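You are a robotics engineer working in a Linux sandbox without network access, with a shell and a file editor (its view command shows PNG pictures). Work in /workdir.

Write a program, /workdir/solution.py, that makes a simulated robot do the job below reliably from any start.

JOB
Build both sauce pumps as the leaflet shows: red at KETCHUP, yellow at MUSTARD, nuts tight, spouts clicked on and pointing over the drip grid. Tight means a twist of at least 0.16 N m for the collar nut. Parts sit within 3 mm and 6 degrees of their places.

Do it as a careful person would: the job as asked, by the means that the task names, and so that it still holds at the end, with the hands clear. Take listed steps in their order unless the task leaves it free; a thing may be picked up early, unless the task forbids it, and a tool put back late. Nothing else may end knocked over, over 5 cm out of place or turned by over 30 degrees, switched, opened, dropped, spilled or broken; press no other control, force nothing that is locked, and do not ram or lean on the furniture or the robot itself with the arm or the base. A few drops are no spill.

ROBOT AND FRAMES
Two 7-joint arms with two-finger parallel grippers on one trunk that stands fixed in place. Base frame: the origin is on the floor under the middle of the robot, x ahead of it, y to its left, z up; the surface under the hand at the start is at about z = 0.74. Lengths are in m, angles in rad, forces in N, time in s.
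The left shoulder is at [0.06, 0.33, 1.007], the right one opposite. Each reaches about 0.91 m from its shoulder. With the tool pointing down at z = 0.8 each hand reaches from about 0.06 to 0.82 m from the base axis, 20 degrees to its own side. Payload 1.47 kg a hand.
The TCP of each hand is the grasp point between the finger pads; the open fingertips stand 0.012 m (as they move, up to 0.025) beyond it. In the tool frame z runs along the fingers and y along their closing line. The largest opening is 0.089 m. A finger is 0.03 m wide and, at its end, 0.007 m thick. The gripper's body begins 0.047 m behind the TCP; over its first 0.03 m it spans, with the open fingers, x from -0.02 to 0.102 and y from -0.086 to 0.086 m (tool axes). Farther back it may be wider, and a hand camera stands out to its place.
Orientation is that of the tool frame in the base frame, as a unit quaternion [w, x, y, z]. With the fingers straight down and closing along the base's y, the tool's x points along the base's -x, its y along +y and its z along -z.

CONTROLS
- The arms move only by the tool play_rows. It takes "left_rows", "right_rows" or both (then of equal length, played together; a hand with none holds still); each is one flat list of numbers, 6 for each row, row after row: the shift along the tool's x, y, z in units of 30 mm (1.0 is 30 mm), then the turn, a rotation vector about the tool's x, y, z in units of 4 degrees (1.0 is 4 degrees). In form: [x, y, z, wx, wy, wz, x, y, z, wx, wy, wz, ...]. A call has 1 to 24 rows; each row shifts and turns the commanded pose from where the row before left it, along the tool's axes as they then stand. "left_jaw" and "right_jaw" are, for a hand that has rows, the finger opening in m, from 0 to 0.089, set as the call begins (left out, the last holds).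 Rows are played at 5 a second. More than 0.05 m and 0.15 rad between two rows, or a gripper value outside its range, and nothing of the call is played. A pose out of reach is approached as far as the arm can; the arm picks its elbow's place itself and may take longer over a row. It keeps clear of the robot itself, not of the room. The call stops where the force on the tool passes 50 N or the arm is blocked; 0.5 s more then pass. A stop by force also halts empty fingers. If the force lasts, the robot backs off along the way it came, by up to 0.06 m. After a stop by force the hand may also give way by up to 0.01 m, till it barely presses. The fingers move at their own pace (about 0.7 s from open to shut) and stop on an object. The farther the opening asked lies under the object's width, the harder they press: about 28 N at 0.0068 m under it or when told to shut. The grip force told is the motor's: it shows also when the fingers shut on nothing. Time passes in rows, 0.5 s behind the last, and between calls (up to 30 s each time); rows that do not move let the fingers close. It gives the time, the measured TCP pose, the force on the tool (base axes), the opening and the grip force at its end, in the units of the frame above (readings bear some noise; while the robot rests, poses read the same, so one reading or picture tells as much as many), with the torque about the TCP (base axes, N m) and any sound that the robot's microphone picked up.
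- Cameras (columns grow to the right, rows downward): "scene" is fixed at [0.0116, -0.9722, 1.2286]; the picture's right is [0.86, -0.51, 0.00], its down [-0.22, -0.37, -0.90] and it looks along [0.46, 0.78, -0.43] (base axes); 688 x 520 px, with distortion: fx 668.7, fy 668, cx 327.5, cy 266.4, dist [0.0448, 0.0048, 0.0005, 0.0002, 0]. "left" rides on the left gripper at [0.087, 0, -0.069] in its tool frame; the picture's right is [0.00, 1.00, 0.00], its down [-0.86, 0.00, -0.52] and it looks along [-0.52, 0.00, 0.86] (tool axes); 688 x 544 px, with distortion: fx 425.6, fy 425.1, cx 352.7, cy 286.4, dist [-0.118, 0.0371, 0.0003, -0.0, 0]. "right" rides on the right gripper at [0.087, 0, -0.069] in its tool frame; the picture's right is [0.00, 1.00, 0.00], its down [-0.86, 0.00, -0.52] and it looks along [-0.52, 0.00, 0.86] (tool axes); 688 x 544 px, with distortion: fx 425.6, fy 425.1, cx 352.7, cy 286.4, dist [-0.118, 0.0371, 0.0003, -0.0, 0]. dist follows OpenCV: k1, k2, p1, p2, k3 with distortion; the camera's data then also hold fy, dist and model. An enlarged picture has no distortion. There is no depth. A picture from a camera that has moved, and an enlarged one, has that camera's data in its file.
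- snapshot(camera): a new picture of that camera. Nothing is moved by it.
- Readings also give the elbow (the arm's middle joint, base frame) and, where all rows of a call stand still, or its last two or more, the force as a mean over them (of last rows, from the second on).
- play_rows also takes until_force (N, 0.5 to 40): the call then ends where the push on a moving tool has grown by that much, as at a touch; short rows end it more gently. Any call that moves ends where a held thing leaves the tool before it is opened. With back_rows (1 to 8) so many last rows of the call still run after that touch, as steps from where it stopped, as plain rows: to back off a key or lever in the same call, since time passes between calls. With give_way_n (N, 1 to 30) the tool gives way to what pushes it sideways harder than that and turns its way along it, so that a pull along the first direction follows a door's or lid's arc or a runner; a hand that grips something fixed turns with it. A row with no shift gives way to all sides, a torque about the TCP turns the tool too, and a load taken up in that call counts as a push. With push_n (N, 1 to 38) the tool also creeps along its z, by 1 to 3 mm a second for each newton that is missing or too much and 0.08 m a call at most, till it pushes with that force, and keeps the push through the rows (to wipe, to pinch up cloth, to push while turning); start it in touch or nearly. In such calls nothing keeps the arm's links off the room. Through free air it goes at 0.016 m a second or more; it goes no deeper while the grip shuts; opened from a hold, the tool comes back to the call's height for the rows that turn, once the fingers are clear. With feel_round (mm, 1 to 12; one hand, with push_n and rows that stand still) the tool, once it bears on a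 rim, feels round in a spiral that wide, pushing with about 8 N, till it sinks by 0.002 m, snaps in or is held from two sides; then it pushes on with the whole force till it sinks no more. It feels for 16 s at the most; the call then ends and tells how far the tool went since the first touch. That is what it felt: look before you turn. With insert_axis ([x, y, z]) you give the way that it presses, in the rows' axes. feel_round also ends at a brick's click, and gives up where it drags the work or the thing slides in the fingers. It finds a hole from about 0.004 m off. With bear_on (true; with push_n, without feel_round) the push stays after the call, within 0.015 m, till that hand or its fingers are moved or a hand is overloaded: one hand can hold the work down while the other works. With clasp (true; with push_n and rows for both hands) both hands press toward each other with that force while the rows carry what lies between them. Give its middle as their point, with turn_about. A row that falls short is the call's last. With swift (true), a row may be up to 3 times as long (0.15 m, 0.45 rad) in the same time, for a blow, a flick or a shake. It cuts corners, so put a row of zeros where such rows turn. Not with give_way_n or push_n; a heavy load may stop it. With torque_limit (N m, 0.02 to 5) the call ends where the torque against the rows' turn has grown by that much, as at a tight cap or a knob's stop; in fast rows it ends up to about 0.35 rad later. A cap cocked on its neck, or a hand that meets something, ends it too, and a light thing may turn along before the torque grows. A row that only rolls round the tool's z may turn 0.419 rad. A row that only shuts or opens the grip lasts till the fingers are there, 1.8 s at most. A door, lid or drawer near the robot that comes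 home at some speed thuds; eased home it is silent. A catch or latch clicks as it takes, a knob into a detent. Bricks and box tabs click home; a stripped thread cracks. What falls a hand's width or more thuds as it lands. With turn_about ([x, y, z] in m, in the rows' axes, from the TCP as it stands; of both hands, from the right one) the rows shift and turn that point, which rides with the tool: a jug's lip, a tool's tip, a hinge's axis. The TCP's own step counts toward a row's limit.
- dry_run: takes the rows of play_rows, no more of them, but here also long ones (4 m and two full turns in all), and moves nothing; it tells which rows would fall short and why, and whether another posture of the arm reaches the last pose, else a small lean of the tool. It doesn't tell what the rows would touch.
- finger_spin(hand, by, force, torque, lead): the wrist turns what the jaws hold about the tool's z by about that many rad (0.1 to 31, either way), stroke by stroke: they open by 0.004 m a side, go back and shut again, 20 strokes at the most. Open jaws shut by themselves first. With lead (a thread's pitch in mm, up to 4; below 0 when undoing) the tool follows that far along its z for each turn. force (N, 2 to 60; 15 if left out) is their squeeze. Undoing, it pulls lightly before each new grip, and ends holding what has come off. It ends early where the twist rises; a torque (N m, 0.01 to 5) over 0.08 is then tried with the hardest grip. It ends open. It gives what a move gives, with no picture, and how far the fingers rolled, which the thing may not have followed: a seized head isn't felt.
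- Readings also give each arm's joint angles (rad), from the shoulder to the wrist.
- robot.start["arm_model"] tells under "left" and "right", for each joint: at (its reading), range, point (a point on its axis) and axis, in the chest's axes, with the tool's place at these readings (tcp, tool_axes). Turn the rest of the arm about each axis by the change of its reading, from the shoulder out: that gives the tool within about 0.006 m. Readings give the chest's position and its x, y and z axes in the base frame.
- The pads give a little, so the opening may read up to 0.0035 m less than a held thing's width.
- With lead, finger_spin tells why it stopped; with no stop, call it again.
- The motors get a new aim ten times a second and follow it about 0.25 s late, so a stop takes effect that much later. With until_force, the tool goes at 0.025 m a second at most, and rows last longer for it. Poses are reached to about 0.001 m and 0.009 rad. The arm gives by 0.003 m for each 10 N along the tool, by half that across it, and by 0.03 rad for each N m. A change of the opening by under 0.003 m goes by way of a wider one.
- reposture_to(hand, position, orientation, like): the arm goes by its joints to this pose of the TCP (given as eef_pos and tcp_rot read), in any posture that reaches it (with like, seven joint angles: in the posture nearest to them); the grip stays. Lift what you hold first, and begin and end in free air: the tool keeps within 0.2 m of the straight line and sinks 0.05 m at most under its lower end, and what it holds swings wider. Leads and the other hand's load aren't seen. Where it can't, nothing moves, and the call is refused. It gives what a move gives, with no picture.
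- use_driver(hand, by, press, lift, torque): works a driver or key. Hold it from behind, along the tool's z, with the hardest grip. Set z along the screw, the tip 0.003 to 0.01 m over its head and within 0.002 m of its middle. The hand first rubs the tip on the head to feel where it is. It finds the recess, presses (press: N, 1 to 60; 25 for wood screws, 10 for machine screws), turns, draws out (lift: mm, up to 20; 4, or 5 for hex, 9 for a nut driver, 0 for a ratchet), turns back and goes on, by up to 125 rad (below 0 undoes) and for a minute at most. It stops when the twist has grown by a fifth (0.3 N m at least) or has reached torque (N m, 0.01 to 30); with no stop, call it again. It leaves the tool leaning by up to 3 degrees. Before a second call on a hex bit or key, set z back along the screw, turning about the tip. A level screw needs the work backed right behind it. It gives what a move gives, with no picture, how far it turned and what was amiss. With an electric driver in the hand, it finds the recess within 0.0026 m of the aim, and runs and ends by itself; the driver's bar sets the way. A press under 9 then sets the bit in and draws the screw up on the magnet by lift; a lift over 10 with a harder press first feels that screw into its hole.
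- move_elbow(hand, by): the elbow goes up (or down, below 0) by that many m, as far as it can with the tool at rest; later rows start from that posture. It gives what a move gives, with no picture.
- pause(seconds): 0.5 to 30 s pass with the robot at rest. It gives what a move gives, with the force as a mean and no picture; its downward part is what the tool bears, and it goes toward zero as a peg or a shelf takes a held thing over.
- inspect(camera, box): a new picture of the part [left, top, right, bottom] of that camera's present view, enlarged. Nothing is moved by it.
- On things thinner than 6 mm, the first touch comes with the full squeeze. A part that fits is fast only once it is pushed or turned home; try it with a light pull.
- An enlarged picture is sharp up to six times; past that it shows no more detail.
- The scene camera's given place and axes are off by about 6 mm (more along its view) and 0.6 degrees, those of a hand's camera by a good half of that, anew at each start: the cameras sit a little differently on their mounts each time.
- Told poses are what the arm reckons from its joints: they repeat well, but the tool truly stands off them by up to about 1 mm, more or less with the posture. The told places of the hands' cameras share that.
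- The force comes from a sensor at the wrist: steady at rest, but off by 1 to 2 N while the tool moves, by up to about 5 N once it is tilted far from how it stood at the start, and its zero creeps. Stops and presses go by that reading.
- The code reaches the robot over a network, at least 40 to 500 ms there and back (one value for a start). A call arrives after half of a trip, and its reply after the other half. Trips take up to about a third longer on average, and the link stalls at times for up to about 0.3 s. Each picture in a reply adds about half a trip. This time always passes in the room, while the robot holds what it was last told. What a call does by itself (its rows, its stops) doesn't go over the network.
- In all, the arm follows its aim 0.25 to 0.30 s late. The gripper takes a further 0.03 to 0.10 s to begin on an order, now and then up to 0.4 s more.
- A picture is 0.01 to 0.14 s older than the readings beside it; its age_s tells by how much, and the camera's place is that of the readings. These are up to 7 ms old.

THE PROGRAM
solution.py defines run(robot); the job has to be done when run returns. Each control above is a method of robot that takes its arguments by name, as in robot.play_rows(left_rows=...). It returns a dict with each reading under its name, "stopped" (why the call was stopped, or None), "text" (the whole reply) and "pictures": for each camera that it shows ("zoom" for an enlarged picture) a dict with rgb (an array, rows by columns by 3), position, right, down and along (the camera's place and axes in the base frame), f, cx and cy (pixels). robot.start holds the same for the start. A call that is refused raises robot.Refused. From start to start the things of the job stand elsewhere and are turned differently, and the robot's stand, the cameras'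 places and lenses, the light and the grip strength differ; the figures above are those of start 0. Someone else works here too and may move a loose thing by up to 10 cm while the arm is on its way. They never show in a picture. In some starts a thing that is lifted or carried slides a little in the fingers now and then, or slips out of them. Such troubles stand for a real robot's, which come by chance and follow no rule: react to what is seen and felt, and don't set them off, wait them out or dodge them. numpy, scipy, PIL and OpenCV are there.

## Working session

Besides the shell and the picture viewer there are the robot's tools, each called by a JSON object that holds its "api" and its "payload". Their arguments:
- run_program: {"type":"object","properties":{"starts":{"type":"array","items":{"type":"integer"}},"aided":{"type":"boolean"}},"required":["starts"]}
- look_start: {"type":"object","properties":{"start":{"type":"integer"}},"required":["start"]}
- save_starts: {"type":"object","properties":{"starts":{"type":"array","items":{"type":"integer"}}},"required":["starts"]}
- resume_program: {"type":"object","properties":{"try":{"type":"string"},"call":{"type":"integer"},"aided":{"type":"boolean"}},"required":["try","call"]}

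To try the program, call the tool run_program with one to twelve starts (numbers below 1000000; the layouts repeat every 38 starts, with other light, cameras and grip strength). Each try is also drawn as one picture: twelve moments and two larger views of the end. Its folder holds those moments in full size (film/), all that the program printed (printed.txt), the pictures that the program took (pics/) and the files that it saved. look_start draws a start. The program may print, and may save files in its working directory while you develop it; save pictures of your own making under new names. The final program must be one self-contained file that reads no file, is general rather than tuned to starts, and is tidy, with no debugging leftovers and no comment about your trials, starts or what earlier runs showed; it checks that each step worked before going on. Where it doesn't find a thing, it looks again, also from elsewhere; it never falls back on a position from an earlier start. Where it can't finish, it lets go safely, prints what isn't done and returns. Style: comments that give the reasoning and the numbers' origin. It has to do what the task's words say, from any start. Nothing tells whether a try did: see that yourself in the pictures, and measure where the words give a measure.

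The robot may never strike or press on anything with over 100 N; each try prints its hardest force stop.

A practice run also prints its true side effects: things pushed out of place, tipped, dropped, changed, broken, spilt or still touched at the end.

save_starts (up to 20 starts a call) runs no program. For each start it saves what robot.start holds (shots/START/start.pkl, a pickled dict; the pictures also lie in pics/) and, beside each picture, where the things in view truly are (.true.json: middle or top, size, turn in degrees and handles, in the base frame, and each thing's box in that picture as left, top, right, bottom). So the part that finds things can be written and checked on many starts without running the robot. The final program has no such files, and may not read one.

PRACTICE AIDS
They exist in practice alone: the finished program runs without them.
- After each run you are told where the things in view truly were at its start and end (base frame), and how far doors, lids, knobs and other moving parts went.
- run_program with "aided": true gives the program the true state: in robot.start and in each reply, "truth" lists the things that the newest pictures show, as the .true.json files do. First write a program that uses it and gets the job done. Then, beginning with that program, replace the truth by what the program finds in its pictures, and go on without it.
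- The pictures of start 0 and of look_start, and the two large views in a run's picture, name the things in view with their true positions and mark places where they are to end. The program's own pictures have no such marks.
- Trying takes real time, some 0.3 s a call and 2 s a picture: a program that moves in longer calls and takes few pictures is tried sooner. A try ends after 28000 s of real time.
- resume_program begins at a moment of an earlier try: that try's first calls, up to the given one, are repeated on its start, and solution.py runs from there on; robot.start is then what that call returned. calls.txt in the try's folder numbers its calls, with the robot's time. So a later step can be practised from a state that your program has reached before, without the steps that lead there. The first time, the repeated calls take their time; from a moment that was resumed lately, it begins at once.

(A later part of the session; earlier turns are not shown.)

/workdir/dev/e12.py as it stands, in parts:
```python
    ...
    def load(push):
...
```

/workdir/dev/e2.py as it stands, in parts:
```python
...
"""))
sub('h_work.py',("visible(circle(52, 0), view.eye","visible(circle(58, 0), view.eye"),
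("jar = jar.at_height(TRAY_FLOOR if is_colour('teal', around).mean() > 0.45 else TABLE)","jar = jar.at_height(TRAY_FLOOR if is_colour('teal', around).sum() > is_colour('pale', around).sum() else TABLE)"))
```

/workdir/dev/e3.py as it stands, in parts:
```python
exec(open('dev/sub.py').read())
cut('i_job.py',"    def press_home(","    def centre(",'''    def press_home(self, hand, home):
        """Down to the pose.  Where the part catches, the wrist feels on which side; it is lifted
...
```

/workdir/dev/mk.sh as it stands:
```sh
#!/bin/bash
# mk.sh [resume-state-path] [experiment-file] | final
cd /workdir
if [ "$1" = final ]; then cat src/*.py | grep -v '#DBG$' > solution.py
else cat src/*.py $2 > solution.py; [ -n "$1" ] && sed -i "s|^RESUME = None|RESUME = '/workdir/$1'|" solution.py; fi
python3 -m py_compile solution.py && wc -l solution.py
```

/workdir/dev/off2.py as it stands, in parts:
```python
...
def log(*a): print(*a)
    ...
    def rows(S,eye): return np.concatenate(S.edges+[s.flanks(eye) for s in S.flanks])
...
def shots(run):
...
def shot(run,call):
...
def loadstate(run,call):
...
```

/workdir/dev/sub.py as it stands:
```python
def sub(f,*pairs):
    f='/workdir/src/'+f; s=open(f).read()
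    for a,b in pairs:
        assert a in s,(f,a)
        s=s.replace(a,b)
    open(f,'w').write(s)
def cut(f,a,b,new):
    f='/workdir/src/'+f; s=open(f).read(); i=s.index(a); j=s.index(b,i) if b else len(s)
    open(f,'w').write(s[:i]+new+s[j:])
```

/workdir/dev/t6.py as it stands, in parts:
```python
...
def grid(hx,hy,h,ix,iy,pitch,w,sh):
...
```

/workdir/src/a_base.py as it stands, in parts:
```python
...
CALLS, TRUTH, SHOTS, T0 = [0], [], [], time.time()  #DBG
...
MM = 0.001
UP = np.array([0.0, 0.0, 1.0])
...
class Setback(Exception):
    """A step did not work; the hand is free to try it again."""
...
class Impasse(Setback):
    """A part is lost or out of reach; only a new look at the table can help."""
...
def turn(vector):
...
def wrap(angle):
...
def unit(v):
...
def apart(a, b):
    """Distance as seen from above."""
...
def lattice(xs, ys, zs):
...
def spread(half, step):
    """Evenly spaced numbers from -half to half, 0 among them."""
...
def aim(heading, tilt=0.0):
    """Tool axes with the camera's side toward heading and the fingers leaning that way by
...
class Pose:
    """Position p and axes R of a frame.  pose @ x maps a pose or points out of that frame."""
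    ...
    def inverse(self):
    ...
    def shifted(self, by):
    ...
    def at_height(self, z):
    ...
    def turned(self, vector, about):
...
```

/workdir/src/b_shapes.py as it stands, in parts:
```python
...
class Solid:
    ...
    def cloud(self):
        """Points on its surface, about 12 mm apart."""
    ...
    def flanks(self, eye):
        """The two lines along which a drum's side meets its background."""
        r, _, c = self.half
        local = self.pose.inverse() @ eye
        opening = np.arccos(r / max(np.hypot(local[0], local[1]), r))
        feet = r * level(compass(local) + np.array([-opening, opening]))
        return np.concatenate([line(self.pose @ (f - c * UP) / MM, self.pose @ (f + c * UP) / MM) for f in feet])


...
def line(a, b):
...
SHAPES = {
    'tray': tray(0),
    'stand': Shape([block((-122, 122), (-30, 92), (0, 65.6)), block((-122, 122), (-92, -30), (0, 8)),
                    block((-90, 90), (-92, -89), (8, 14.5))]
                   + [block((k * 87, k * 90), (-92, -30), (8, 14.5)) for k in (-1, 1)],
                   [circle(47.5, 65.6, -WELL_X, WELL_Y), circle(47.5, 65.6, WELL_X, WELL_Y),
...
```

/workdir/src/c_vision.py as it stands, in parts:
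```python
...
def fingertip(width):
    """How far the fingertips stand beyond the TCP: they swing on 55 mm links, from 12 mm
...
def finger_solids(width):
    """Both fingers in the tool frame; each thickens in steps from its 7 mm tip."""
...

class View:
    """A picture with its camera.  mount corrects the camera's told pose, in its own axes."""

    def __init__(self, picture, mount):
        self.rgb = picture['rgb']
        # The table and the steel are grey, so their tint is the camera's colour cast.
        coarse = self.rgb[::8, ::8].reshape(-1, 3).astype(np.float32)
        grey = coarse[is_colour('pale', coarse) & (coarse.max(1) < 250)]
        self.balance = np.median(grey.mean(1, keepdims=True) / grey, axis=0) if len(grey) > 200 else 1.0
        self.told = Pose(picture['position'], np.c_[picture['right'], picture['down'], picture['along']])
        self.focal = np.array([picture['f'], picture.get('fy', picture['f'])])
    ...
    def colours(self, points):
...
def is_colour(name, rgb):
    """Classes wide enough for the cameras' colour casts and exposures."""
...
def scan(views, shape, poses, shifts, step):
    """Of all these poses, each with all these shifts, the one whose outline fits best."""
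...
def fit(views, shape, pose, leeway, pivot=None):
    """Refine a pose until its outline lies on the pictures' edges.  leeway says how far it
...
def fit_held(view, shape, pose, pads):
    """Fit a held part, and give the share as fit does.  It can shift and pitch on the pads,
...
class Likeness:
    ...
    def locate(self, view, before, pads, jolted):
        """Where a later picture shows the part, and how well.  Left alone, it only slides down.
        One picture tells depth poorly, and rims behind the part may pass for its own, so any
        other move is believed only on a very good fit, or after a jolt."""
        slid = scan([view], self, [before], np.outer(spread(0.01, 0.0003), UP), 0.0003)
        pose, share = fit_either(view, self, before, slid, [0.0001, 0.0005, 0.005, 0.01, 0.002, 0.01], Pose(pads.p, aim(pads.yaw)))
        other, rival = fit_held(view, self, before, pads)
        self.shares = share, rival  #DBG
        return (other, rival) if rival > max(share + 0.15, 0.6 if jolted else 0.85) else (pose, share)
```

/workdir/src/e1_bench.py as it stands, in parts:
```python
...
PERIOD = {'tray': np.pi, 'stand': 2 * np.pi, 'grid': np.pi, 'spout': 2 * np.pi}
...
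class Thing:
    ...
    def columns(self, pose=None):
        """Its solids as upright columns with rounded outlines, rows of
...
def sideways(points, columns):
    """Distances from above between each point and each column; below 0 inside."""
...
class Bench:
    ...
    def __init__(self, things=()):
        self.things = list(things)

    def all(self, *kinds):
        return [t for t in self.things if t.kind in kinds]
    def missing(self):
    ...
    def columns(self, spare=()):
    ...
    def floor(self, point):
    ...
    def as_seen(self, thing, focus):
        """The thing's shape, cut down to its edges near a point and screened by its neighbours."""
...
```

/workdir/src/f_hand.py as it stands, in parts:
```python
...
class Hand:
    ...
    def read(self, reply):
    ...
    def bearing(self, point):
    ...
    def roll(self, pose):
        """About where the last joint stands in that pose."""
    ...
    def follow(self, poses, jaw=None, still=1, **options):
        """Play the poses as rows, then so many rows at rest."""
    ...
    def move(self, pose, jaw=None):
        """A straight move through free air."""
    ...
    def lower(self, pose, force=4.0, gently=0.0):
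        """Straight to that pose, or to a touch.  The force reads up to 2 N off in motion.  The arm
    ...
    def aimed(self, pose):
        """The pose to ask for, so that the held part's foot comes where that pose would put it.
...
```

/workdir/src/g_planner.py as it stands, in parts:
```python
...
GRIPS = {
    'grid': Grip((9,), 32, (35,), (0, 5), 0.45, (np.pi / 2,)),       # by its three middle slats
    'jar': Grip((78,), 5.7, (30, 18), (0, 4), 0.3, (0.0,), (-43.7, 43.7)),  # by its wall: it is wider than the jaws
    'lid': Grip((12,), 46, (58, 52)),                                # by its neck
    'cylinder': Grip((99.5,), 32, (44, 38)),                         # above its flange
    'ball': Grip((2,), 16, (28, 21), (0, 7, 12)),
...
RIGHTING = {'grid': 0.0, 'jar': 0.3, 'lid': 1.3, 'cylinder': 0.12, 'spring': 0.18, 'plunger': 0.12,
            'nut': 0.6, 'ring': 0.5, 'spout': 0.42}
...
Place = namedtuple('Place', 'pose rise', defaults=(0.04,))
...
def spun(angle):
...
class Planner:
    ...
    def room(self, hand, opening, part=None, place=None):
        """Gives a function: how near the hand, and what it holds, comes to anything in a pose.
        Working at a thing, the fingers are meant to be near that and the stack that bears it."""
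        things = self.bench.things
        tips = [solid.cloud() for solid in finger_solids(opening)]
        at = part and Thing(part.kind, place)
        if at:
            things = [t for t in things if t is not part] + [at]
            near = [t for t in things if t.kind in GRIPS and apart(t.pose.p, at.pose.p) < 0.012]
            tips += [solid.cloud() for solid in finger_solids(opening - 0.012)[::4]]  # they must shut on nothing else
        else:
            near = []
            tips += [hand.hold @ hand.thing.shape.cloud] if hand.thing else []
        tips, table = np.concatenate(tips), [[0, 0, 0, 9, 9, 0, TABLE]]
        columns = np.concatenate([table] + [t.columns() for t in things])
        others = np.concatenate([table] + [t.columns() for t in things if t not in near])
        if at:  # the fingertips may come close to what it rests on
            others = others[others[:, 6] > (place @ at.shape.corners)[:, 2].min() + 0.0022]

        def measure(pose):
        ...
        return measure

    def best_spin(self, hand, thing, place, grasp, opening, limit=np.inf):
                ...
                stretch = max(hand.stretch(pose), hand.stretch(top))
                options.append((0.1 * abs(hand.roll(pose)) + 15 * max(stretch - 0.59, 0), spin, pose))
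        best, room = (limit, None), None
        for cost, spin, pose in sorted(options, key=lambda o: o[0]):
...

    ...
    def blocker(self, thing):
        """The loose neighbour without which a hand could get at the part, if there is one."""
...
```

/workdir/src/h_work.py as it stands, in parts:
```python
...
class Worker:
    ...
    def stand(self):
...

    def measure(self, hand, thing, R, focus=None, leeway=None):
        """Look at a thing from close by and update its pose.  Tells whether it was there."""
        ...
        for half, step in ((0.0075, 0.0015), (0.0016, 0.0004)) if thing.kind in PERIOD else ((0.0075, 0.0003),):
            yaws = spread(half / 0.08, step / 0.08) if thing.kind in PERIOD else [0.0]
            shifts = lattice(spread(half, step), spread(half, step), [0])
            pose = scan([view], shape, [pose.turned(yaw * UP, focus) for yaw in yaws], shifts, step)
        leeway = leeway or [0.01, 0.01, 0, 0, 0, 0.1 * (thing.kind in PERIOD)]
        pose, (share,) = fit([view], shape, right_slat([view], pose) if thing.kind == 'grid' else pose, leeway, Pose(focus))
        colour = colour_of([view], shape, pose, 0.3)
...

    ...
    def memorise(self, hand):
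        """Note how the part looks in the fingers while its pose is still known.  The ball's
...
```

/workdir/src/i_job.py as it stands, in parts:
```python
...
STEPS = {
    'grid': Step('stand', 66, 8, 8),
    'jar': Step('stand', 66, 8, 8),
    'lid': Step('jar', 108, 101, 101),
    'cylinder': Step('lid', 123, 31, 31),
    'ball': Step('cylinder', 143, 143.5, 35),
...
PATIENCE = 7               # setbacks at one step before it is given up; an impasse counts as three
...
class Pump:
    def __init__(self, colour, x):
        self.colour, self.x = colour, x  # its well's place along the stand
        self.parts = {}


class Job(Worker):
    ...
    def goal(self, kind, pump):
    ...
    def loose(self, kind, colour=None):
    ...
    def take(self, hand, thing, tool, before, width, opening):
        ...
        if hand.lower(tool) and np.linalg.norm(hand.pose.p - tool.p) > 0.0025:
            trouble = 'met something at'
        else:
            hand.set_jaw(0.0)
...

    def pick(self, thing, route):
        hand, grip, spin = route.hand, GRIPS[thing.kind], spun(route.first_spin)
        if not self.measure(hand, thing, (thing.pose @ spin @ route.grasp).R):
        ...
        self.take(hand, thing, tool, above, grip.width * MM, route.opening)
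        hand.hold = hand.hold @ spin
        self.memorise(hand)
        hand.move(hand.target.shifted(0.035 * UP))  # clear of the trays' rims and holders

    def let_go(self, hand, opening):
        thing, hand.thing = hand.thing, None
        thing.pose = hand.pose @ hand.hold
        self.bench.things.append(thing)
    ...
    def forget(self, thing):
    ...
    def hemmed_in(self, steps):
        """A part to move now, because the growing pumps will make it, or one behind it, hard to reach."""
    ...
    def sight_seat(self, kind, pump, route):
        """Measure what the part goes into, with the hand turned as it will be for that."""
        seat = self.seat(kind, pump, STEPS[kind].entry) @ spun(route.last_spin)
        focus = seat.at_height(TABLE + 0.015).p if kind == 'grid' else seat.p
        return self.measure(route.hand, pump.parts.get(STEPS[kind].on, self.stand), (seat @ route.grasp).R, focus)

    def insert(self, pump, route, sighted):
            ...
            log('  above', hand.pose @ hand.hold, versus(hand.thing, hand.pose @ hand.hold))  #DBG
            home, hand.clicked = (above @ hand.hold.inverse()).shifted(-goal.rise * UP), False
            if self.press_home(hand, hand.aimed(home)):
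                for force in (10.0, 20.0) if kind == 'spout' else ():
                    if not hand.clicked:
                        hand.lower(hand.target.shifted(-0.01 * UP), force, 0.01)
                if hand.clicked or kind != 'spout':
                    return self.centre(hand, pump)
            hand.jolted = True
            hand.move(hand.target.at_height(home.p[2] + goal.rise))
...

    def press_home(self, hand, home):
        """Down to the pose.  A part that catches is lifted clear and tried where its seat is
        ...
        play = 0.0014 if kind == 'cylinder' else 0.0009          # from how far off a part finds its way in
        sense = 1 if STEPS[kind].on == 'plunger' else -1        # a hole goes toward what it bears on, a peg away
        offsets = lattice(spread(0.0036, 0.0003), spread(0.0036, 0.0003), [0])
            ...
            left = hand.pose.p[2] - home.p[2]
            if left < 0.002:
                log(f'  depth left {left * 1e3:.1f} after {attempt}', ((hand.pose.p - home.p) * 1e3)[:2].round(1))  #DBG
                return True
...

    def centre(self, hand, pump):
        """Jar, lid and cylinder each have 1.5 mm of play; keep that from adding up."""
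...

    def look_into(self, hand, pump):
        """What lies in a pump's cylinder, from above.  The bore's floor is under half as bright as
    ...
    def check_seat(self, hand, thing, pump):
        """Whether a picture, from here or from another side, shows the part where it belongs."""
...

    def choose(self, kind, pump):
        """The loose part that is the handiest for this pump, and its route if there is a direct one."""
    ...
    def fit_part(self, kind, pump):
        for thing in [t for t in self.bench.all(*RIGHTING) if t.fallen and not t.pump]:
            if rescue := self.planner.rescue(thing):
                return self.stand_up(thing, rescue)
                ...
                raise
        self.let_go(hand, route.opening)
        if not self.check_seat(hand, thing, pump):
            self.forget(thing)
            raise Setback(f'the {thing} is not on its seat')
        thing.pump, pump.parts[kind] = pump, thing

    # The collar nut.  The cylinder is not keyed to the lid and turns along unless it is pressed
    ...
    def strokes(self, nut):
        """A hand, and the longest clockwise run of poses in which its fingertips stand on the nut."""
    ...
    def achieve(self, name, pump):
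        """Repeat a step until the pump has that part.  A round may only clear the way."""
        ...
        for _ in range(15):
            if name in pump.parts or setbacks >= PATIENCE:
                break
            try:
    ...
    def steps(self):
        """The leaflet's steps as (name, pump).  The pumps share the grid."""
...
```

```bash
cd /workdir; cat > /tmp/e1.py <<'E'
exec(open('dev/sub.py').read())
sub('b_shapes.py',
('''        """The two lines along which a drum's side meets its background."""
''','''        """The two lines along which a drum's side meets its background.  Seen end on, they
        shrink to nothing, and so do their numbers of points."""
'''),
('''        return np.concatenate([line(self.pose @ (f - c * UP) / MM, self.pose @ (f + c * UP) / MM) for f in feet])
''','''        rows = np.concatenate([line(self.pose @ (f - c * UP) / MM, self.pose @ (f + c * UP) / MM) for f in feet])
        return rows[::1 + int(0.25 / (apart(unit(local), 0) + 0.005))]
'''))
sub('c_vision.py',
('''        other, rival = fit_held(view, self, before, pads)
''','''        pose = pose if jolted else pose.at_height(min(pose.p[2], before.p[2]))
        other, rival = fit_held(view, self, before, pads)
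'''),
('''

class View:''','''

def finger_cloud(width):
    """Points on both fingers; along their ends they lie closer than a tray's rim is thick."""
    ends = lattice(spread(0.015, 0.003), np.outer([-1, 1], width / 2 + np.array([0, 0.007])).ravel(), [fingertip(width)])
    return np.concatenate([ends] + [solid.cloud() for solid in finger_solids(width)])


class View:'''),
('''        return (other, rival) if rival > max(share + 0.15, 0.6 if jolted else 0.85) else (pose, share)
''','''        return (other, rival) if rival > max(share + 0.15, 0.6 if jolted else 0.85) else (pose, share)

'''))
sub('e1_bench.py',
('''        self.things = list(things)
''','''        self.things = list(things)
        self.blocked = []  # poses of the tool on whose way the fingers met something
'''))
sub('g_planner.py',
('''        tips = [solid.cloud() for solid in finger_solids(opening)]
''','''        tips = [finger_cloud(opening)]
'''),
('''                options.append((0.1 * abs(hand.roll(pose)) + 15 * max(stretch - 0.59, 0), spin, pose))
''','''                tried = sum(np.linalg.norm(p.p - pose.p) < 0.006 and abs(wrap(p.yaw - pose.yaw)) < 0.4 for p in self.bench.blocked)
                options.append((0.1 * abs(hand.roll(pose)) + 15 * max(stretch - 0.59, 0) + 2 * tried, spin, pose))
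'''))
sub('h_work.py',
('''            yaws = spread(half / 0.08, step / 0.08) if thing.kind in PERIOD else [0.0]
''','''            # From afar, the spout's thin tube tells its turn only to about 0.3 rad.
            yaws = spread(half / (0.02 if thing.kind == 'spout' else 0.08), step / 0.08) if thing.kind in PERIOD else [0.0]
'''))
sub('i_job.py',
('''        self.parts = {}
''','''        self.parts = {}
        self.clicked = False             # whether its spout has been pressed home
'''),
('''            trouble = 'met something at'
''','''            self.bench.blocked.append(tool)
            trouble = 'met something at'
'''),
('''    def pick(self, thing, route):
        hand, grip''','''    def grip(self, thing, route):
        hand, grip'''),
('''        hand.hold = hand.hold @ spin
        self.memorise(hand)
        hand.move(hand.target.shifted(0.035 * UP))  # clear of the trays' rims and holders
''','''        hand.hold = hand.hold @ spin

    def pick(self, thing, route):
        self.grip(thing, route)
        self.memorise(route.hand)
        route.hand.move(route.hand.target.shifted(0.035 * UP))  # clear of the trays' rims and holders
'''),
('''        """Measure what the part goes into, with the hand turned as it will be for that."""
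''','''        """Measure what the part goes into, with the hand turned as it will be for that, or else anyhow."""
'''),
('''        return self.measure(route.hand, pump.parts.get(STEPS[kind].on, self.stand), (seat @ route.grasp).R, focus)
''','''        return any(self.measure(route.hand, pump.parts.get(STEPS[kind].on, self.stand), R, focus)
                   for R in ((seat @ route.grasp).R, aim(route.hand.bearing(focus) + 0.5, 0.3)))
'''),
('''            home, hand.clicked = (above @ hand.hold.inverse()).shifted(-goal.rise * UP), False
            if self.press_home(hand, hand.aimed(home)):
                for force in (10.0, 20.0) if kind == 'spout' else ():
                    if not hand.clicked:
                        hand.lower(hand.target.shifted(-0.01 * UP), force, 0.01)
                if hand.clicked or kind != 'spout':
                    return self.centre(hand, pump)
''','''            home, hand.clicked = (above @ hand.hold.inverse()).shifted(-goal.rise * UP), False
            if self.press_home(hand, hand.aimed(home)):
                if kind == 'spout':
                    self.click_on(hand, pump)
                return self.centre(hand, pump)
'''),
('''        sense = 1 if''','''        # Only grid and lid can catch near home; with the others, a few millimetres are a slide in the fingers.
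        slack = 0.002 if kind in ('grid', 'lid') else 0.005
        sense = 1 if'''),
('''            if left < 0.002:
''','''            if left < slack or (hand.clicked and kind == 'spout'):
'''),
('''    def centre(self, hand, pump):''','''    def click_on(self, hand, pump):
        """Press the held spout till it snaps, which takes about 3 N.  If no snap is heard, it
        counts as on once it has borne 10 N: lifted for a test, it would take the pump along."""
        for force in (6.0, 10.0):
            if not hand.clicked and not pump.clicked:
                hand.lower(hand.target.shifted(-0.01 * UP), force, 0.01)
        pump.clicked = True

    def aim_spout(self, thing, pump):
        """Grip a spout that sits on its rod, press it home and turn it over the grid."""
        thing.pose, goal = Pose(thing.pose.p, turn(thing.pose.yaw * UP)), self.goal('spout', pump)
        ends = thing, Place(thing.pose), goal, GRIPS['spout'].lean
        route = self.planner.route(*ends) or self.close_planner.route(*ends)
        if not route:
            raise Impasse('no hand has room to turn the spout')
        hand, hand.clicked = route.hand, False
        self.grip(thing, route)
        try:
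            self.click_on(hand, pump)
            start, axis = hand.target, (hand.pose @ hand.hold).p
            angles = np.linspace(0, hand.roll(start) - hand.roll(goal.pose @ hand.hold.inverse()), 48)
            angles += wrap(goal.pose.yaw - (hand.pose @ hand.hold).yaw - angles[-1]) * np.linspace(0, 1, 48)
            hand.follow([start.turned(a * UP, axis) for a in angles[::-1 - int(1 / (abs(angles[-1]) + 0.1))][::-1]], until_force=10.0)
        finally:
            if hand.thing:
                self.let_go(hand, route.opening)
        self.accept(hand, thing, pump)

    def centre(self, hand, pump):'''),
('''        for thing in [t for t in self.bench.all(*RIGHTING) if t.fallen and not t.pump]:
''','''        for thing in self.bench.all('spout') if kind == 'spout' else ():
            rod = self.goal(kind, pump).pose.p
            if not thing.pump and apart(thing.pose.p, rod) < 0.008 and -0.008 < thing.pose.p[2] - rod[2] < 0.008:
                return self.aim_spout(thing, pump)
        for thing in [t for t in self.bench.all(*RIGHTING) if t.fallen and not t.pump]:
'''),
('''        self.let_go(hand, route.opening)
        if not self.check_seat(hand, thing, pump):
            self.forget(thing)
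            raise Setback(f'the {thing} is not on its seat')
        thing.pump, pump.parts[kind] = pump, thing
''','''        self.let_go(hand, route.opening)
        self.accept(hand, thing, pump)
'''))
E
python3 /tmp/e1.py; grep -n "def check_seat" -A16 src/i_job.py | head -3
```

```text
294:    def check_seat(self, hand, thing, pump):
295-        """Whether a picture, from here or from another side, shows the part where it belongs."""
296-        seat = self.seat(thing.kind, pump, STEPS[thing.kind].rest)
```

```bash
cd /workdir; cat > /tmp/e2.py <<'E'
exec(open('dev/sub.py').read())
cut('i_job.py','    def aim_spout(','    def centre(','''    def aim_spout(self, thing, pump):
        """Grip a spout that already sits on its rod, press it home and turn it over the grid."""
        goal = self.goal('spout', pump)
        thing.pose = Pose(goal.pose.p, turn(thing.pose.yaw * UP))
        ends = thing, Place(thing.pose), goal, GRIPS['spout'].lean
        route = self.planner.route(*ends) or self.close_planner.route(*ends)
        if not route:
            raise Impasse('no hand has room to turn the spout')
        hand = route.hand
        self.grip(thing, route)
        try:
            hand.clicked = False
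            self.click_on(hand, pump)
            start, end, rod = hand.target, goal.pose @ hand.hold.inverse(), (hand.pose @ hand.hold).p
            angle = hand.roll(start) - hand.roll(end)  # the way round that the wrist allows
            angle += wrap(end.yaw - start.yaw - angle)
            log('  AIM', start, np.degrees(angle))  #DBG
            hand.follow([start.turned(a * UP, rod) for a in np.linspace(0, angle, 2 + int(abs(angle) / 0.05))], still=3, until_force=10.0)
        finally:
            self.let_go(hand, route.opening)
        self.accept(hand, thing, pump)

''')
cut('i_job.py','    def check_seat(','    def choose(','''    def is_seated(self, hand, thing, pump):
        """Whether a picture, from here or from another side, shows the part where it belongs."""
        seat = thing.pose = self.seat(thing.kind, pump, STEPS[thing.kind].rest)
        if thing.kind in ('ball', 'spring'):
            return thing.kind in self.look_into(hand, pump)
        for R in (hand.pose.R, aim(hand.bearing(seat.p) - np.copysign(1.0, -hand.roll(hand.pose)), 0.2)):
            thing.pose = seat
            seen = self.measure(hand, thing, R)
            log('  seat', seen, ((thing.pose.p - seat.p) * 1e3).round(1), 'well', ((thing.pose.p - self.seat('jar', pump, 0).p) * 1e3)[:2].round(1), round(np.degrees(wrap(thing.pose.yaw - seat.yaw)), 1))  #DBG
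            if seen and apart(thing.pose.p, seat.p) < 0.005:
                return True
        return False

    def accept(self, hand, thing, pump):
        """Count the part as built if it is on its seat and turned right to 4 of the task's 6 degrees."""
        if not self.is_seated(hand, thing, pump):
            self.forget(thing)
            raise Setback(f'the {thing} is not on its seat')
        if abs(wrap(thing.pose.yaw - self.goal(thing.kind, pump).pose.yaw)) > np.radians(4):
            raise Setback(f'the {thing} is askew')
        thing.pump, pump.parts[thing.kind] = pump, thing

''')
sub('i_job.py',
('''        for thing in self.bench.all('spout') if kind == 'spout' else ():
            rod = self.goal(kind, pump).pose.p
            if not thing.pump and apart(thing.pose.p, rod) < 0.008 and -0.008 < thing.pose.p[2] - rod[2] < 0.008:
                return self.aim_spout(thing, pump)
''','''        for thing in self.bench.all(kind) if kind == 'spout' else ():  # never lift one that may be clicked on
            off = np.linalg.norm(thing.pose.p - self.goal(kind, pump).pose.p)
            if thing.colour == pump.colour and off < (0.03 if pump.clicked else 0.008):
                return self.aim_spout(thing, pump)
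'''))
E
python3 /tmp/e2.py; dev/mk.sh; sed -n '/^def shot/,$p' dev/off2.py | head -50
```

```text
2442 solution.py
def shots(run):
    d=rundir(run)
    if d not in _SH: _SH[d]={s['call']:s for s in pickle.load(open(d+'/shots.pkl','rb'))}
    return _SH[d]
def shot(run,call):
    d=rundir(run); s=shots(run)[call]; fs=sorted([f for f in glob.glob(f'{d}/pics/*.png') if not os.path.basename(f).startswith('000')],key=lambda f:int(os.path.basename(f).split('_')[0])); f=fs[list(shots(run)).index(call)-len(shots(run))]
    P=json.load(open(f[:-4]+'.json')); P['rgb']=cv2.imread(f)[...,::-1].copy()
    v=View(P,s['mount']); v.tool=Pose(*s['tool'][:2]); v.width=s['tool'][2]; v.cover(finger_solids(v.width),v.tool); v.s=s; v.side=s['side']; v.number=call
    return v
def loadstate(run,call):
    S=pickle.load(open(f'{rundir(run)}/state{call}.pkl','rb'))
    class R: start=pickle.load(open(f'{rundir(run)}/start.pkl','rb'))
    job=Job(R); restore(job,S); return job
```

```bash
cd /workdir; cat > dev/t50.py <<'E'
exec(open('/workdir/dev/off2.py').read())
import time
job=loadstate('039_start7',339); pump=job.pumps[1]
for b in job.loose('ball'):
    t=time.time(); r=job.planner.route(b,Place(b.pose),job.goal('ball',pump),0.6); print(b.pose,r and (r.hand.side,b.pose@spun(r.first_spin)@r.grasp,r.opening,r.cost),time.time()-t)
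    r=job.planner.route(b,Place(b.pose),None); print(' any',r and (r.hand.side,b.pose@spun(r.first_spin)@r.grasp,r.opening,r.cost))
    print(' blocker',job.planner.blocker(b))
for st in sorted(int(re.findall(r'\d+',os.path.basename(f))[0]) for f in glob.glob('runs/039_start7/state*.pkl'))[:8]:
    job=loadstate('039_start7',st)
    if job.pumps:
        b=min(job.loose('ball'),key=lambda t:t.pose.p[1]); r=job.planner.route(b,Place(b.pose),None); print(st,[list(p.parts) for p in job.pumps],r and (r.hand.side,b.pose@spun(r.first_spin)@r.grasp,r.opening,round(r.cost,2)), job.hemmed_in(list(STEPS)[2:]))
def remeasure(job,v):
    s=v.s; kind=s['kind']; before=Pose(*s['before'])
    thing=min(job.bench.all(kind),key=lambda t:np.linalg.norm(t.pose.p-before.p)); old=thing.pose; thing.pose=before
    focus=before@(thing.shape.height*UP); shape=job.bench.as_seen(thing,focus); pose=before
    for half, step in ((0.0075, 0.0015), (0.0016, 0.0004)) if kind in PERIOD else ((0.0075, 0.0003),):
        yaws = spread(half / (0.02 if kind == 'spout' else 0.08), step / 0.08) if kind in PERIOD else [0.0]
        pose = scan([v], shape, [pose.turned(yaw * UP, focus) for yaw in yaws], lattice(spread(half, step), spread(half, step), [0]), step)
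    pose,(share,)=fit([v],shape,pose,[0.01,0.01,0,0,0,0.1*(kind in PERIOD)],Pose(focus)); thing.pose=old
    return pose,share
for d in sorted(glob.glob('runs/03[79]_*')):
    run=os.path.basename(d); states=sorted(int(re.findall(r'\d+',os.path.basename(f))[0]) for f in glob.glob(d+'/state*.pkl'))
    for c,s in shots(run).items():
        if s.get('what')=='measure' and s['kind'] in ('plunger','spout') and c<1050:
            job=loadstate(run,max(x for x in states if x<c))
            if not job.bench.all(s['kind']): continue
            pose,share=remeasure(job,shot(run,c)); old=Pose(*s['pose'])
            if np.linalg.norm(pose.p-old.p)>0.0005 or abs(wrap(pose.yaw-old.yaw))>0.02 or share<0.6: print(run,c,s['kind'],old,round(s['share'],2),'->',pose,round(share,2))
E
timeout 550 python3 dev/t50.py
```

```text
[560.8 -179.8 744.0 y0.0 t0.0] None 0.9112348556518555
 any None
 blocker yellow plunger
104 [[], []] ('left', [560.8 -183.8 774.7 y-90.0 t17.2], 0.028, np.float64(2.43)) ball
135 [['grid'], []] ('left', [560.8 -183.8 774.7 y-90.0 t17.2], 0.028, np.float64(2.43)) ball
166 [['grid', 'jar'], []] ('left', [560.8 -183.8 774.7 y-90.0 t17.2], 0.028, np.float64(2.43)) ball
196 [['grid', 'jar'], ['jar']] None yellow plunger
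225 [['grid', 'jar', 'lid'], ['jar']] None yellow plunger
254 [['grid', 'jar', 'lid'], ['jar', 'lid']] None yellow plunger
286 [['grid', 'jar', 'lid', 'cylinder'], ['jar', 'lid']] None yellow plunger
037_start20 429 plunger [641.1 -176.3 832.0 y-175.0 t0.0] 0.32 -> [648.9 -168.9 832.0 y-175.0 t0.0] 0.82
037_start24 694 plunger [636.0 -221.8 740.0 y15.0 t0.0] 0.25 -> [636.0 -221.8 740.0 y15.0 t0.0] 0.25
037_start25 966 spout [575.5 -318.5 744.0 y87.1 t0.0] 0.0 -> [568.5 -315.9 744.0 y92.7 t0.0] 0.0
039_start16 911 plunger [722.1 -179.2 832.0 y174.0 t0.0] 0.48 -> [722.1 -179.2 832.0 y174.0 t0.0] 0.48
039_start60 1012 spout [512.7 51.6 744.0 y25.5 t0.0] 0.76 -> [512.7 51.6 744.0 y32.9 t0.0] 0.94
039_start63 813 spout [564.2 -312.6 744.0 y89.8 t0.0] 0.89 -> [564.2 -312.6 744.0 y80.2 t0.0] 0.79
039_start63 870 plunger [695.0 -43.4 832.0 y-14.3 t0.0] 0.63 -> [694.9 -43.3 832.0 y-14.3 t0.0] 0.55
039_start65 424 plunger [742.6 -103.4 832.0 y-90.5 t0.0] 0.54 -> [742.1 -102.3 832.0 y-90.5 t0.0] 0.86
039_start65 749 plunger [749.2 -108.6 832.0 y-90.6 t0.0] 0.12 -> [744.9 -100.6 832.0 y-90.6 t0.0] 0.94
039_start65 767 plunger [748.6 -109.2 832.0 y-90.6 t0.0] 0.18 -> [745.2 -100.4 832.0 y-90.6 t0.0] 0.96
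039_start65 831 plunger [750.2 -107.3 832.0 y-90.6 t0.0] 0.19 -> [744.8 -100.5 832.0 y-90.6 t0.0] 0.95
039_start65 849 plunger [748.2 -109.5 832.0 y-90.6 t0.0] 0.16 -> [744.9 -100.6 832.0 y-90.6 t0.0] 0.86
039_start65 1030 plunger [735.1 -99.9 832.0 y-90.6 t0.0] 0.66 -> [735.4 -99.8 832.0 y-90.6 t0.0] 0.56
```

```bash
cd /workdir; cat > dev/t51.py <<'E'
exec(open('/workdir/dev/off2.py').read())
import time
def right_turn(views, pose):
    tube = lattice(np.arange(25, 78, 4), [-4, -2, 2, 4], [21]) * MM
    options = [pose.turned(a * UP, pose.p) for a in sorted(spread(0.4, 0.01), key=abs)]
    return max(options, key=lambda p: sum(is_colour('sauce', view.colours(p @ tube)).sum() for view in views))
res=[]
for d in sorted(glob.glob('runs/03[679]_*')):
    run=os.path.basename(d)
    if not os.path.exists(d+'/shots.pkl'): continue
    for c,s in shots(run).items():
        if s.get('what')=='measure' and s['kind']=='spout' and s['share']>0.6:
            v=shot(run,c); old=Pose(*s['pose']); shape=SHAPES['spout']; out=[]
            for dy in (0,-0.25,0.14):
                pose=Pose(*s['before']); pose=Pose(pose.p,old.R).turned(dy*UP,pose.p); focus=pose@(0.03*UP)
                for half, step in ((0.0075, 0.0015), (0.0016, 0.0004)):
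                    pose = scan([v], shape, [pose.turned(yaw * UP, focus) for yaw in spread(half/0.08,step/0.08)], lattice(spread(half, step), spread(half, step), [0]), step)
                a=scan([v],shape,[pose.turned(y*UP,pose.p) for y in spread(0.4,0.006)],np.zeros((1,3)),0.0005); b=right_turn([v],pose)
                for p in (a,b):
                    p,(sh,)=fit([v],shape,p,[0.01,0.01,0,0,0,0.1],Pose(focus)); out.append((round(np.degrees(wrap(p.yaw-old.yaw)),1),round(sh,2)))
            res.append(out)
            if max(abs(o[0]) for o in out)>0.8: print(run,c,round(s['share'],2),*[f'{a}/{b}' for a,b in out])
print(len(res))
E
timeout 550 python3 dev/t51.py
```

```text
039_start60 1012 0.76 7.5/0.94 7.5/0.94 7.5/0.94 7.5/0.94 7.5/0.94 7.5/0.94
039_start63 813 0.89 0.0/0.89 0.0/0.89 0.0/0.89 0.0/0.89 0.0/0.89 1.3/0.87
55
```

```bash
cd /workdir; cat > /tmp/e3.py <<'E'
exec(open('dev/sub.py').read())
sub('h_work.py',
('''            # From afar, the spout's thin tube tells its turn only to about 0.3 rad.
            yaws = spread(half / (0.02 if thing.kind == 'spout' else 0.08), step / 0.08) if thing.kind in PERIOD else [0.0]
''','''            yaws = spread(half / 0.08, step / 0.08) if thing.kind in PERIOD else [0.0]
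'''),
('''        leeway = leeway or [0.01, 0.01, 0, 0, 0, 0.1 * (thing.kind in PERIOD)]
''','''        if thing.kind == 'spout':  # from afar, its thin tube tells its turn only to about 0.3 rad
            pose = scan([view], shape, [pose.turned(yaw * UP, focus) for yaw in spread(0.4, 0.006)], np.zeros((1, 3)), 0.0005)
        leeway = [0.01, 0.01, 0, 0, 0, 0.1 * (thing.kind in PERIOD)]
'''),
('def measure(self, hand, thing, R, focus=None, leeway=None):','def measure(self, hand, thing, R, focus=None):'))
E
python3 /tmp/e3.py; grep -n "self.measure(" src/*.py | cut -c1-150; cat dev/t33.py; ls dev | tr '\n' ' '; ls shots 2>/dev/null | tr '\n' ' '; ls runs/*/state*.pkl | cut -d/ -f2 | uniq | tr '\n' ' '
```

```text
src/i_job.py:97:        if not self.measure(hand, thing, (thing.pose @ spin @ route.grasp).R):
src/i_job.py:186:        return any(self.measure(route.hand, pump.parts.get(STEPS[kind].on, self.stand), R, focus)
src/i_job.py:303:            seen = self.measure(hand, thing, R)
src/i_job.py:442:        self.measure(hand, nut, hand.pose.R)
src/i_job.py:447:        if self.measure(hand, self.stand, aim(hand.bearing(recess), 0.4), recess):
exec(open('/workdir/dev/off2.py').read())
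job=loadstate(sys.argv[1],int(sys.argv[2])); kind=sys.argv[3]
for t in job.bench.things: print(t,t.pose,t.pump and t.pump.colour)
pump=job.pumps[0]
for thing in job.loose(kind):
    t0=time.time(); print(thing,thing.pose)
    r=job.planner.route(thing,Place(thing.pose),None); print(' take',r and (r.cost,r.hand.side,r.grasp,r.opening),time.time()-t0)
    for p in job.pumps:
        r=job.planner.route(thing,Place(thing.pose),job.goal(kind,p),GRIPS[kind].lean); print(' direct',p.colour,r and (r.cost,r.hand.side,r.grasp,r.opening),time.time()-t0)
        r=job.planner.route(thing,job.goal(kind,p),None,GRIPS[kind].lean); print(' at goal',p.colour,r and (r.cost,r.hand.side,r.grasp,r.opening),time.time()-t0)
    print(' blocker',job.planner.blocker(thing))
    r=job.planner.relay(thing,job.goal(kind,pump),job.foresee(kind)); print(' relay',r and (r[0],r[1].pose),time.time()-t0)
avg.pkl ballcases.pkl ballres.pkl base.py bores.pkl cal1.py core0.py d0_left.npy d0_right.npy e1.py e10.py e11.py e12.py e13.py e14.py e15.py e16.py e17.py e2.py e3.py e4.py e5.py e6.py e7.py e8.py e9.py exres.pkl lay.py lg.sh log.txt m1.py mk.sh mounts.pkl mounts46.35.pkl mounts46.5.pkl mv.py o1.txt off.py off2.py pairs.pkl show.py sub.py t1.py t10.py t11.py t12.py t13.py t14.py t15.py t16.py t17.py t18.py t19.py t2.py t20.py t21.py t22.py t23.py t24.py t25.py t26.py t27.py t28.py t29.py t3.py t30.py t31.py t32.py t33.py t34.py t35.py t36.py t37.py t38.py t39.py t4.py t40.py t41.py t42.out t42.py t43.py t44.py t45.py t46.py t47.py t48.py t5.py t50.py t51.py t6.py t7.py t8.py t9.py tools.py vis0.py x0.py x1.py x2.py x3.py x4.py x5.py 0 1 10 11 12 13 14 15 16 17 18 19 2 3 4 5 6 7 8 9 023_start9 024_start1 024_start11 024_start13 024_start14 024_start17 024_start3 024_start5 024_start9 027_start1 027_start11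 027_start13 027_start2 028_start11 028_start4 028_start6 028_start7 029_start4 030_start4 031_start4 032_start4 033_start4 034_start13 034_start2 034_start9 035_start0 035_start1 035_start2 035_start3 035_start5 035_start6 036_start10 036_start12 036_start14 036_start15 036_start3 036_start5 036_start8 037_start20 037_start21 037_start22 037_start23 037_start24 037_start25 037_start26 037_start27 038_start25 039_start11 039_start16 039_start17 039_start60 039_start62 039_start63 039_start65 039_start7 
```

```bash
cd /workdir; cat > dev/t52.py <<'E'
# plan-only rehearsal of the whole job; seed>0 scatters the loose parts anew
exec(open('/workdir/dev/off2.py').read())
import time
def log(*a): pass
def first_state(run):
    for st in sorted(int(re.findall(r'\d+',os.path.basename(f))[0]) for f in glob.glob(f'runs/{run}/state*.pkl')):
        S=pickle.load(open(f'runs/{run}/state{st}.pkl','rb'))
        if S['pumps'] and not any(n for _,_,n in S['pumps']): return st
runs={}
for d in sorted(glob.glob('runs/03[4-9]_*')):
    r=os.path.basename(d)
    if os.path.exists(d+'/start.pkl') and first_state(r): runs[int(r.split('start')[1])%38]=r
class Dry(Job):
    def sight_seat(self,*a): return True
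    def pick(self,thing,route): self.moving=thing; self.costs.append((thing.kind,round(route.cost,1)))
    def set_down(self,hand,pose,opening): self.moving.pose=pose; self.relays.append(self.moving.kind)
    def insert(self,*a): pass
    def let_go(self,*a): pass
    def accept(self,hand,thing,pump):
        thing.pose=self.seat(thing.kind,pump,STEPS[thing.kind].rest); thing.pump,pump.parts[thing.kind]=pump,thing
    def tighten(self,pump):
        self.strokes(pump.parts['nut']); pump.parts['tight nut']=1
    def recover(self):
        if self.last_seen is not None: raise RuntimeError('lost')
def scatter(job,rng):
    st=job.stand.pose.p
    for t in job.bench.all('cylinder','ball','spring','ring','nut'):
        if rng.random()<0.5: continue
        for _ in range(300):
            p=np.r_[t.pose.p[:2]+rng.uniform(-0.2,0.2,2),0]
            if not(0.37<p[0]<0.86 and -0.69<p[1]<0.55): continue
            if sideways(p,job.bench.columns(spare=[t]+job.bench.all('tray'))).min()<t.shape.radius+0.025: continue
            if sideways(p,np.concatenate([x.columns() for x in job.bench.all('tray')])).min()<t.shape.radius+0.001: continue
            t.pose=Pose(p).at_height(job.bench.floor(p)); break
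seed0,part=int(sys.argv[1]),int(sys.argv[2])
for seed in range(seed0,int(sys.argv[3])):
  for i,(lay,run) in enumerate(sorted(runs.items())):
    if i%2!=part: continue
    try: job=loadstate(run,first_state(run))
    except Exception as e: print(lay,'load',e); continue
    job.__class__=Dry; job.costs=[]; job.relays=[]; t0=time.time()
    if job.bench.missing(): print(lay,'missing',job.bench.missing()); continue
    if seed: scatter(job,np.random.default_rng(seed*100+lay))
    try:
        for name,pump in job.steps(): job.achieve(name,pump)
        out='ok'
    except Exception as e: out=f'FAIL {name} {e} {job.last_seen}'
    print(seed,lay,run,out,'relays',job.relays,'hard',[c for c in job.costs if c[1]>3.5],f'{time.time()-t0:.0f}s',flush=True)
E
sed -i 's/^def log(\*a): pass/def log(*a): pass\ndef checkpoint(j): pass/' dev/t52.py
(OMP_NUM_THREADS=1 nohup python3 dev/t52.py 0 0 8 > /tmp/f0.txt 2>&1 &) ; (OMP_NUM_THREADS=1 nohup python3 dev/t52.py 0 1 8 > /tmp/f1.txt 2>&1 &) ; cat dev/x4.py; sleep 100; cat /tmp/f0.txt /tmp/f1.txt
```

```text
# Practice harness: lets go of a carried part now and then.
_insert, _call = Job.insert, Hand.call
FUSE, CHANCE, RATE = [None], [None], 0.12
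def insert(self, pump, route, sighted):
    if CHANCE[0] is None: CHANCE[0] = np.random.default_rng(int(self.stand.pose.p[0] * 1e3) + 1)
    c, hand = CHANCE[0], route.hand
    if c.uniform() < RATE:
        goal = self.goal(hand.thing.kind, pump)
        end = goal.pose.shifted(goal.rise * UP) @ spun(route.last_spin) @ hand.hold.inverse()
        share = min(c.uniform(0, 1.15), 1.0); log('INDUCE', hand.thing, round(share, 2))
        last = hand.posture(hand.drawn_in(end)); room = self.planner.room(hand, hand.width)
        mid = hand.forward(hand.joints + share * (last - hand.joints))[0]
        goal = end if share == 1 else next(p for p in (mid.at_height(z) for z in np.arange(hand.pose.p[2], 1.2, 0.01)) if room(hand.drawn_in(p)) > 0.029)
        self.go(hand, hand.drawn_in(goal))
        log('DROP', hand.thing, hand.pose @ hand.hold); thing, hand.thing = hand.thing, None
        hand.follow(between(hand.target, hand.target.shifted(0.0 if share == 1 else 0.02 * unit((end.p - goal.p) * [1, 1, 0])), 0.01), hand.width + 0.006, still=3)
        hand.thing = thing
        hand.set_jaw(0.0)
    return _insert(self, pump, route, sighted)
Job.insert = insert
0 missing ['lid', 'plunger', 'cylinder', 'spring', 'ball']
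2 missing ['lid', 'spout', 'plunger', 'ring', 'spring']
0 5 036_start5 ok relays [] hard [] 15s
0 7 039_start7 ok relays ['ball'] hard [] 27s
0 10 036_start10 ok relays [] hard [('ring', np.float64(4.0))] 10s
0 12 036_start12 ok relays [] hard [] 11s
0 15 036_start15 ok relays [] hard [] 10s
0 17 039_start17 ok relays ['ring'] hard [] 20s
1 missing ['lid', 'plunger', 'ring', 'cylinder', 'spring']
0 3 036_start3 ok relays ['ball', 'spring', 'ring'] hard [] 27s
6 missing ['lid', 'nut', 'plunger', 'ring', 'spring']
0 8 036_start8 ok relays [] hard [] 9s
0 11 039_start11 ok relays [] hard [] 8s
0 14 036_start14 ok relays [] hard [] 11s
0 16 039_start16 ok relays ['jar'] hard [] 22s
0 20 037_start20 ok relays [] hard [] 11s
```

```bash
cd /workdir; cat > /tmp/e4.py <<'E'
exec(open('dev/sub.py').read())
sub('i_job.py',
('''            if name in pump.parts or setbacks >= PATIENCE:
''','''            if time.time() - T0 > 3200 and setbacks: break  #DBG
            if name in pump.parts or setbacks >= PATIENCE:
'''))
E
python3 /tmp/e4.py; dev/mk.sh; sleep 45; cat /tmp/f0.txt /tmp/f1.txt | grep -v "missing" | cut -c1-200 | tail -22
```

```text
2444 solution.py
0 5 036_start5 ok relays [] hard [] 15s
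0 7 039_start7 ok relays ['ball'] hard [] 27s
0 10 036_start10 ok relays [] hard [('ring', np.float64(4.0))] 10s
0 12 036_start12 ok relays [] hard [] 11s
0 15 036_start15 ok relays [] hard [] 10s
0 17 039_start17 ok relays ['ring'] hard [] 20s
0 21 037_start21 ok relays [] hard [] 10s
0 23 037_start23 ok relays [] hard [] 10s
0 25 039_start63 ok relays [] hard [] 13s
0 27 039_start65 ok relays ['jar'] hard [] 27s
0 3 036_start3 ok relays ['ball', 'spring', 'ring'] hard [] 27s
0 8 036_start8 ok relays [] hard [] 9s
0 11 039_start11 ok relays [] hard [] 8s
0 14 036_start14 ok relays [] hard [] 11s
0 16 039_start16 ok relays ['jar'] hard [] 22s
0 20 037_start20 ok relays [] hard [] 11s
0 22 039_start60 ok relays ['cylinder', 'ball'] hard [] 20s
0 24 039_start62 ok relays [] hard [] 10s
0 26 037_start26 ok relays ['jar'] hard [] 16s
1 3 036_start3 ok relays ['spring', 'ring'] hard [] 25s
```

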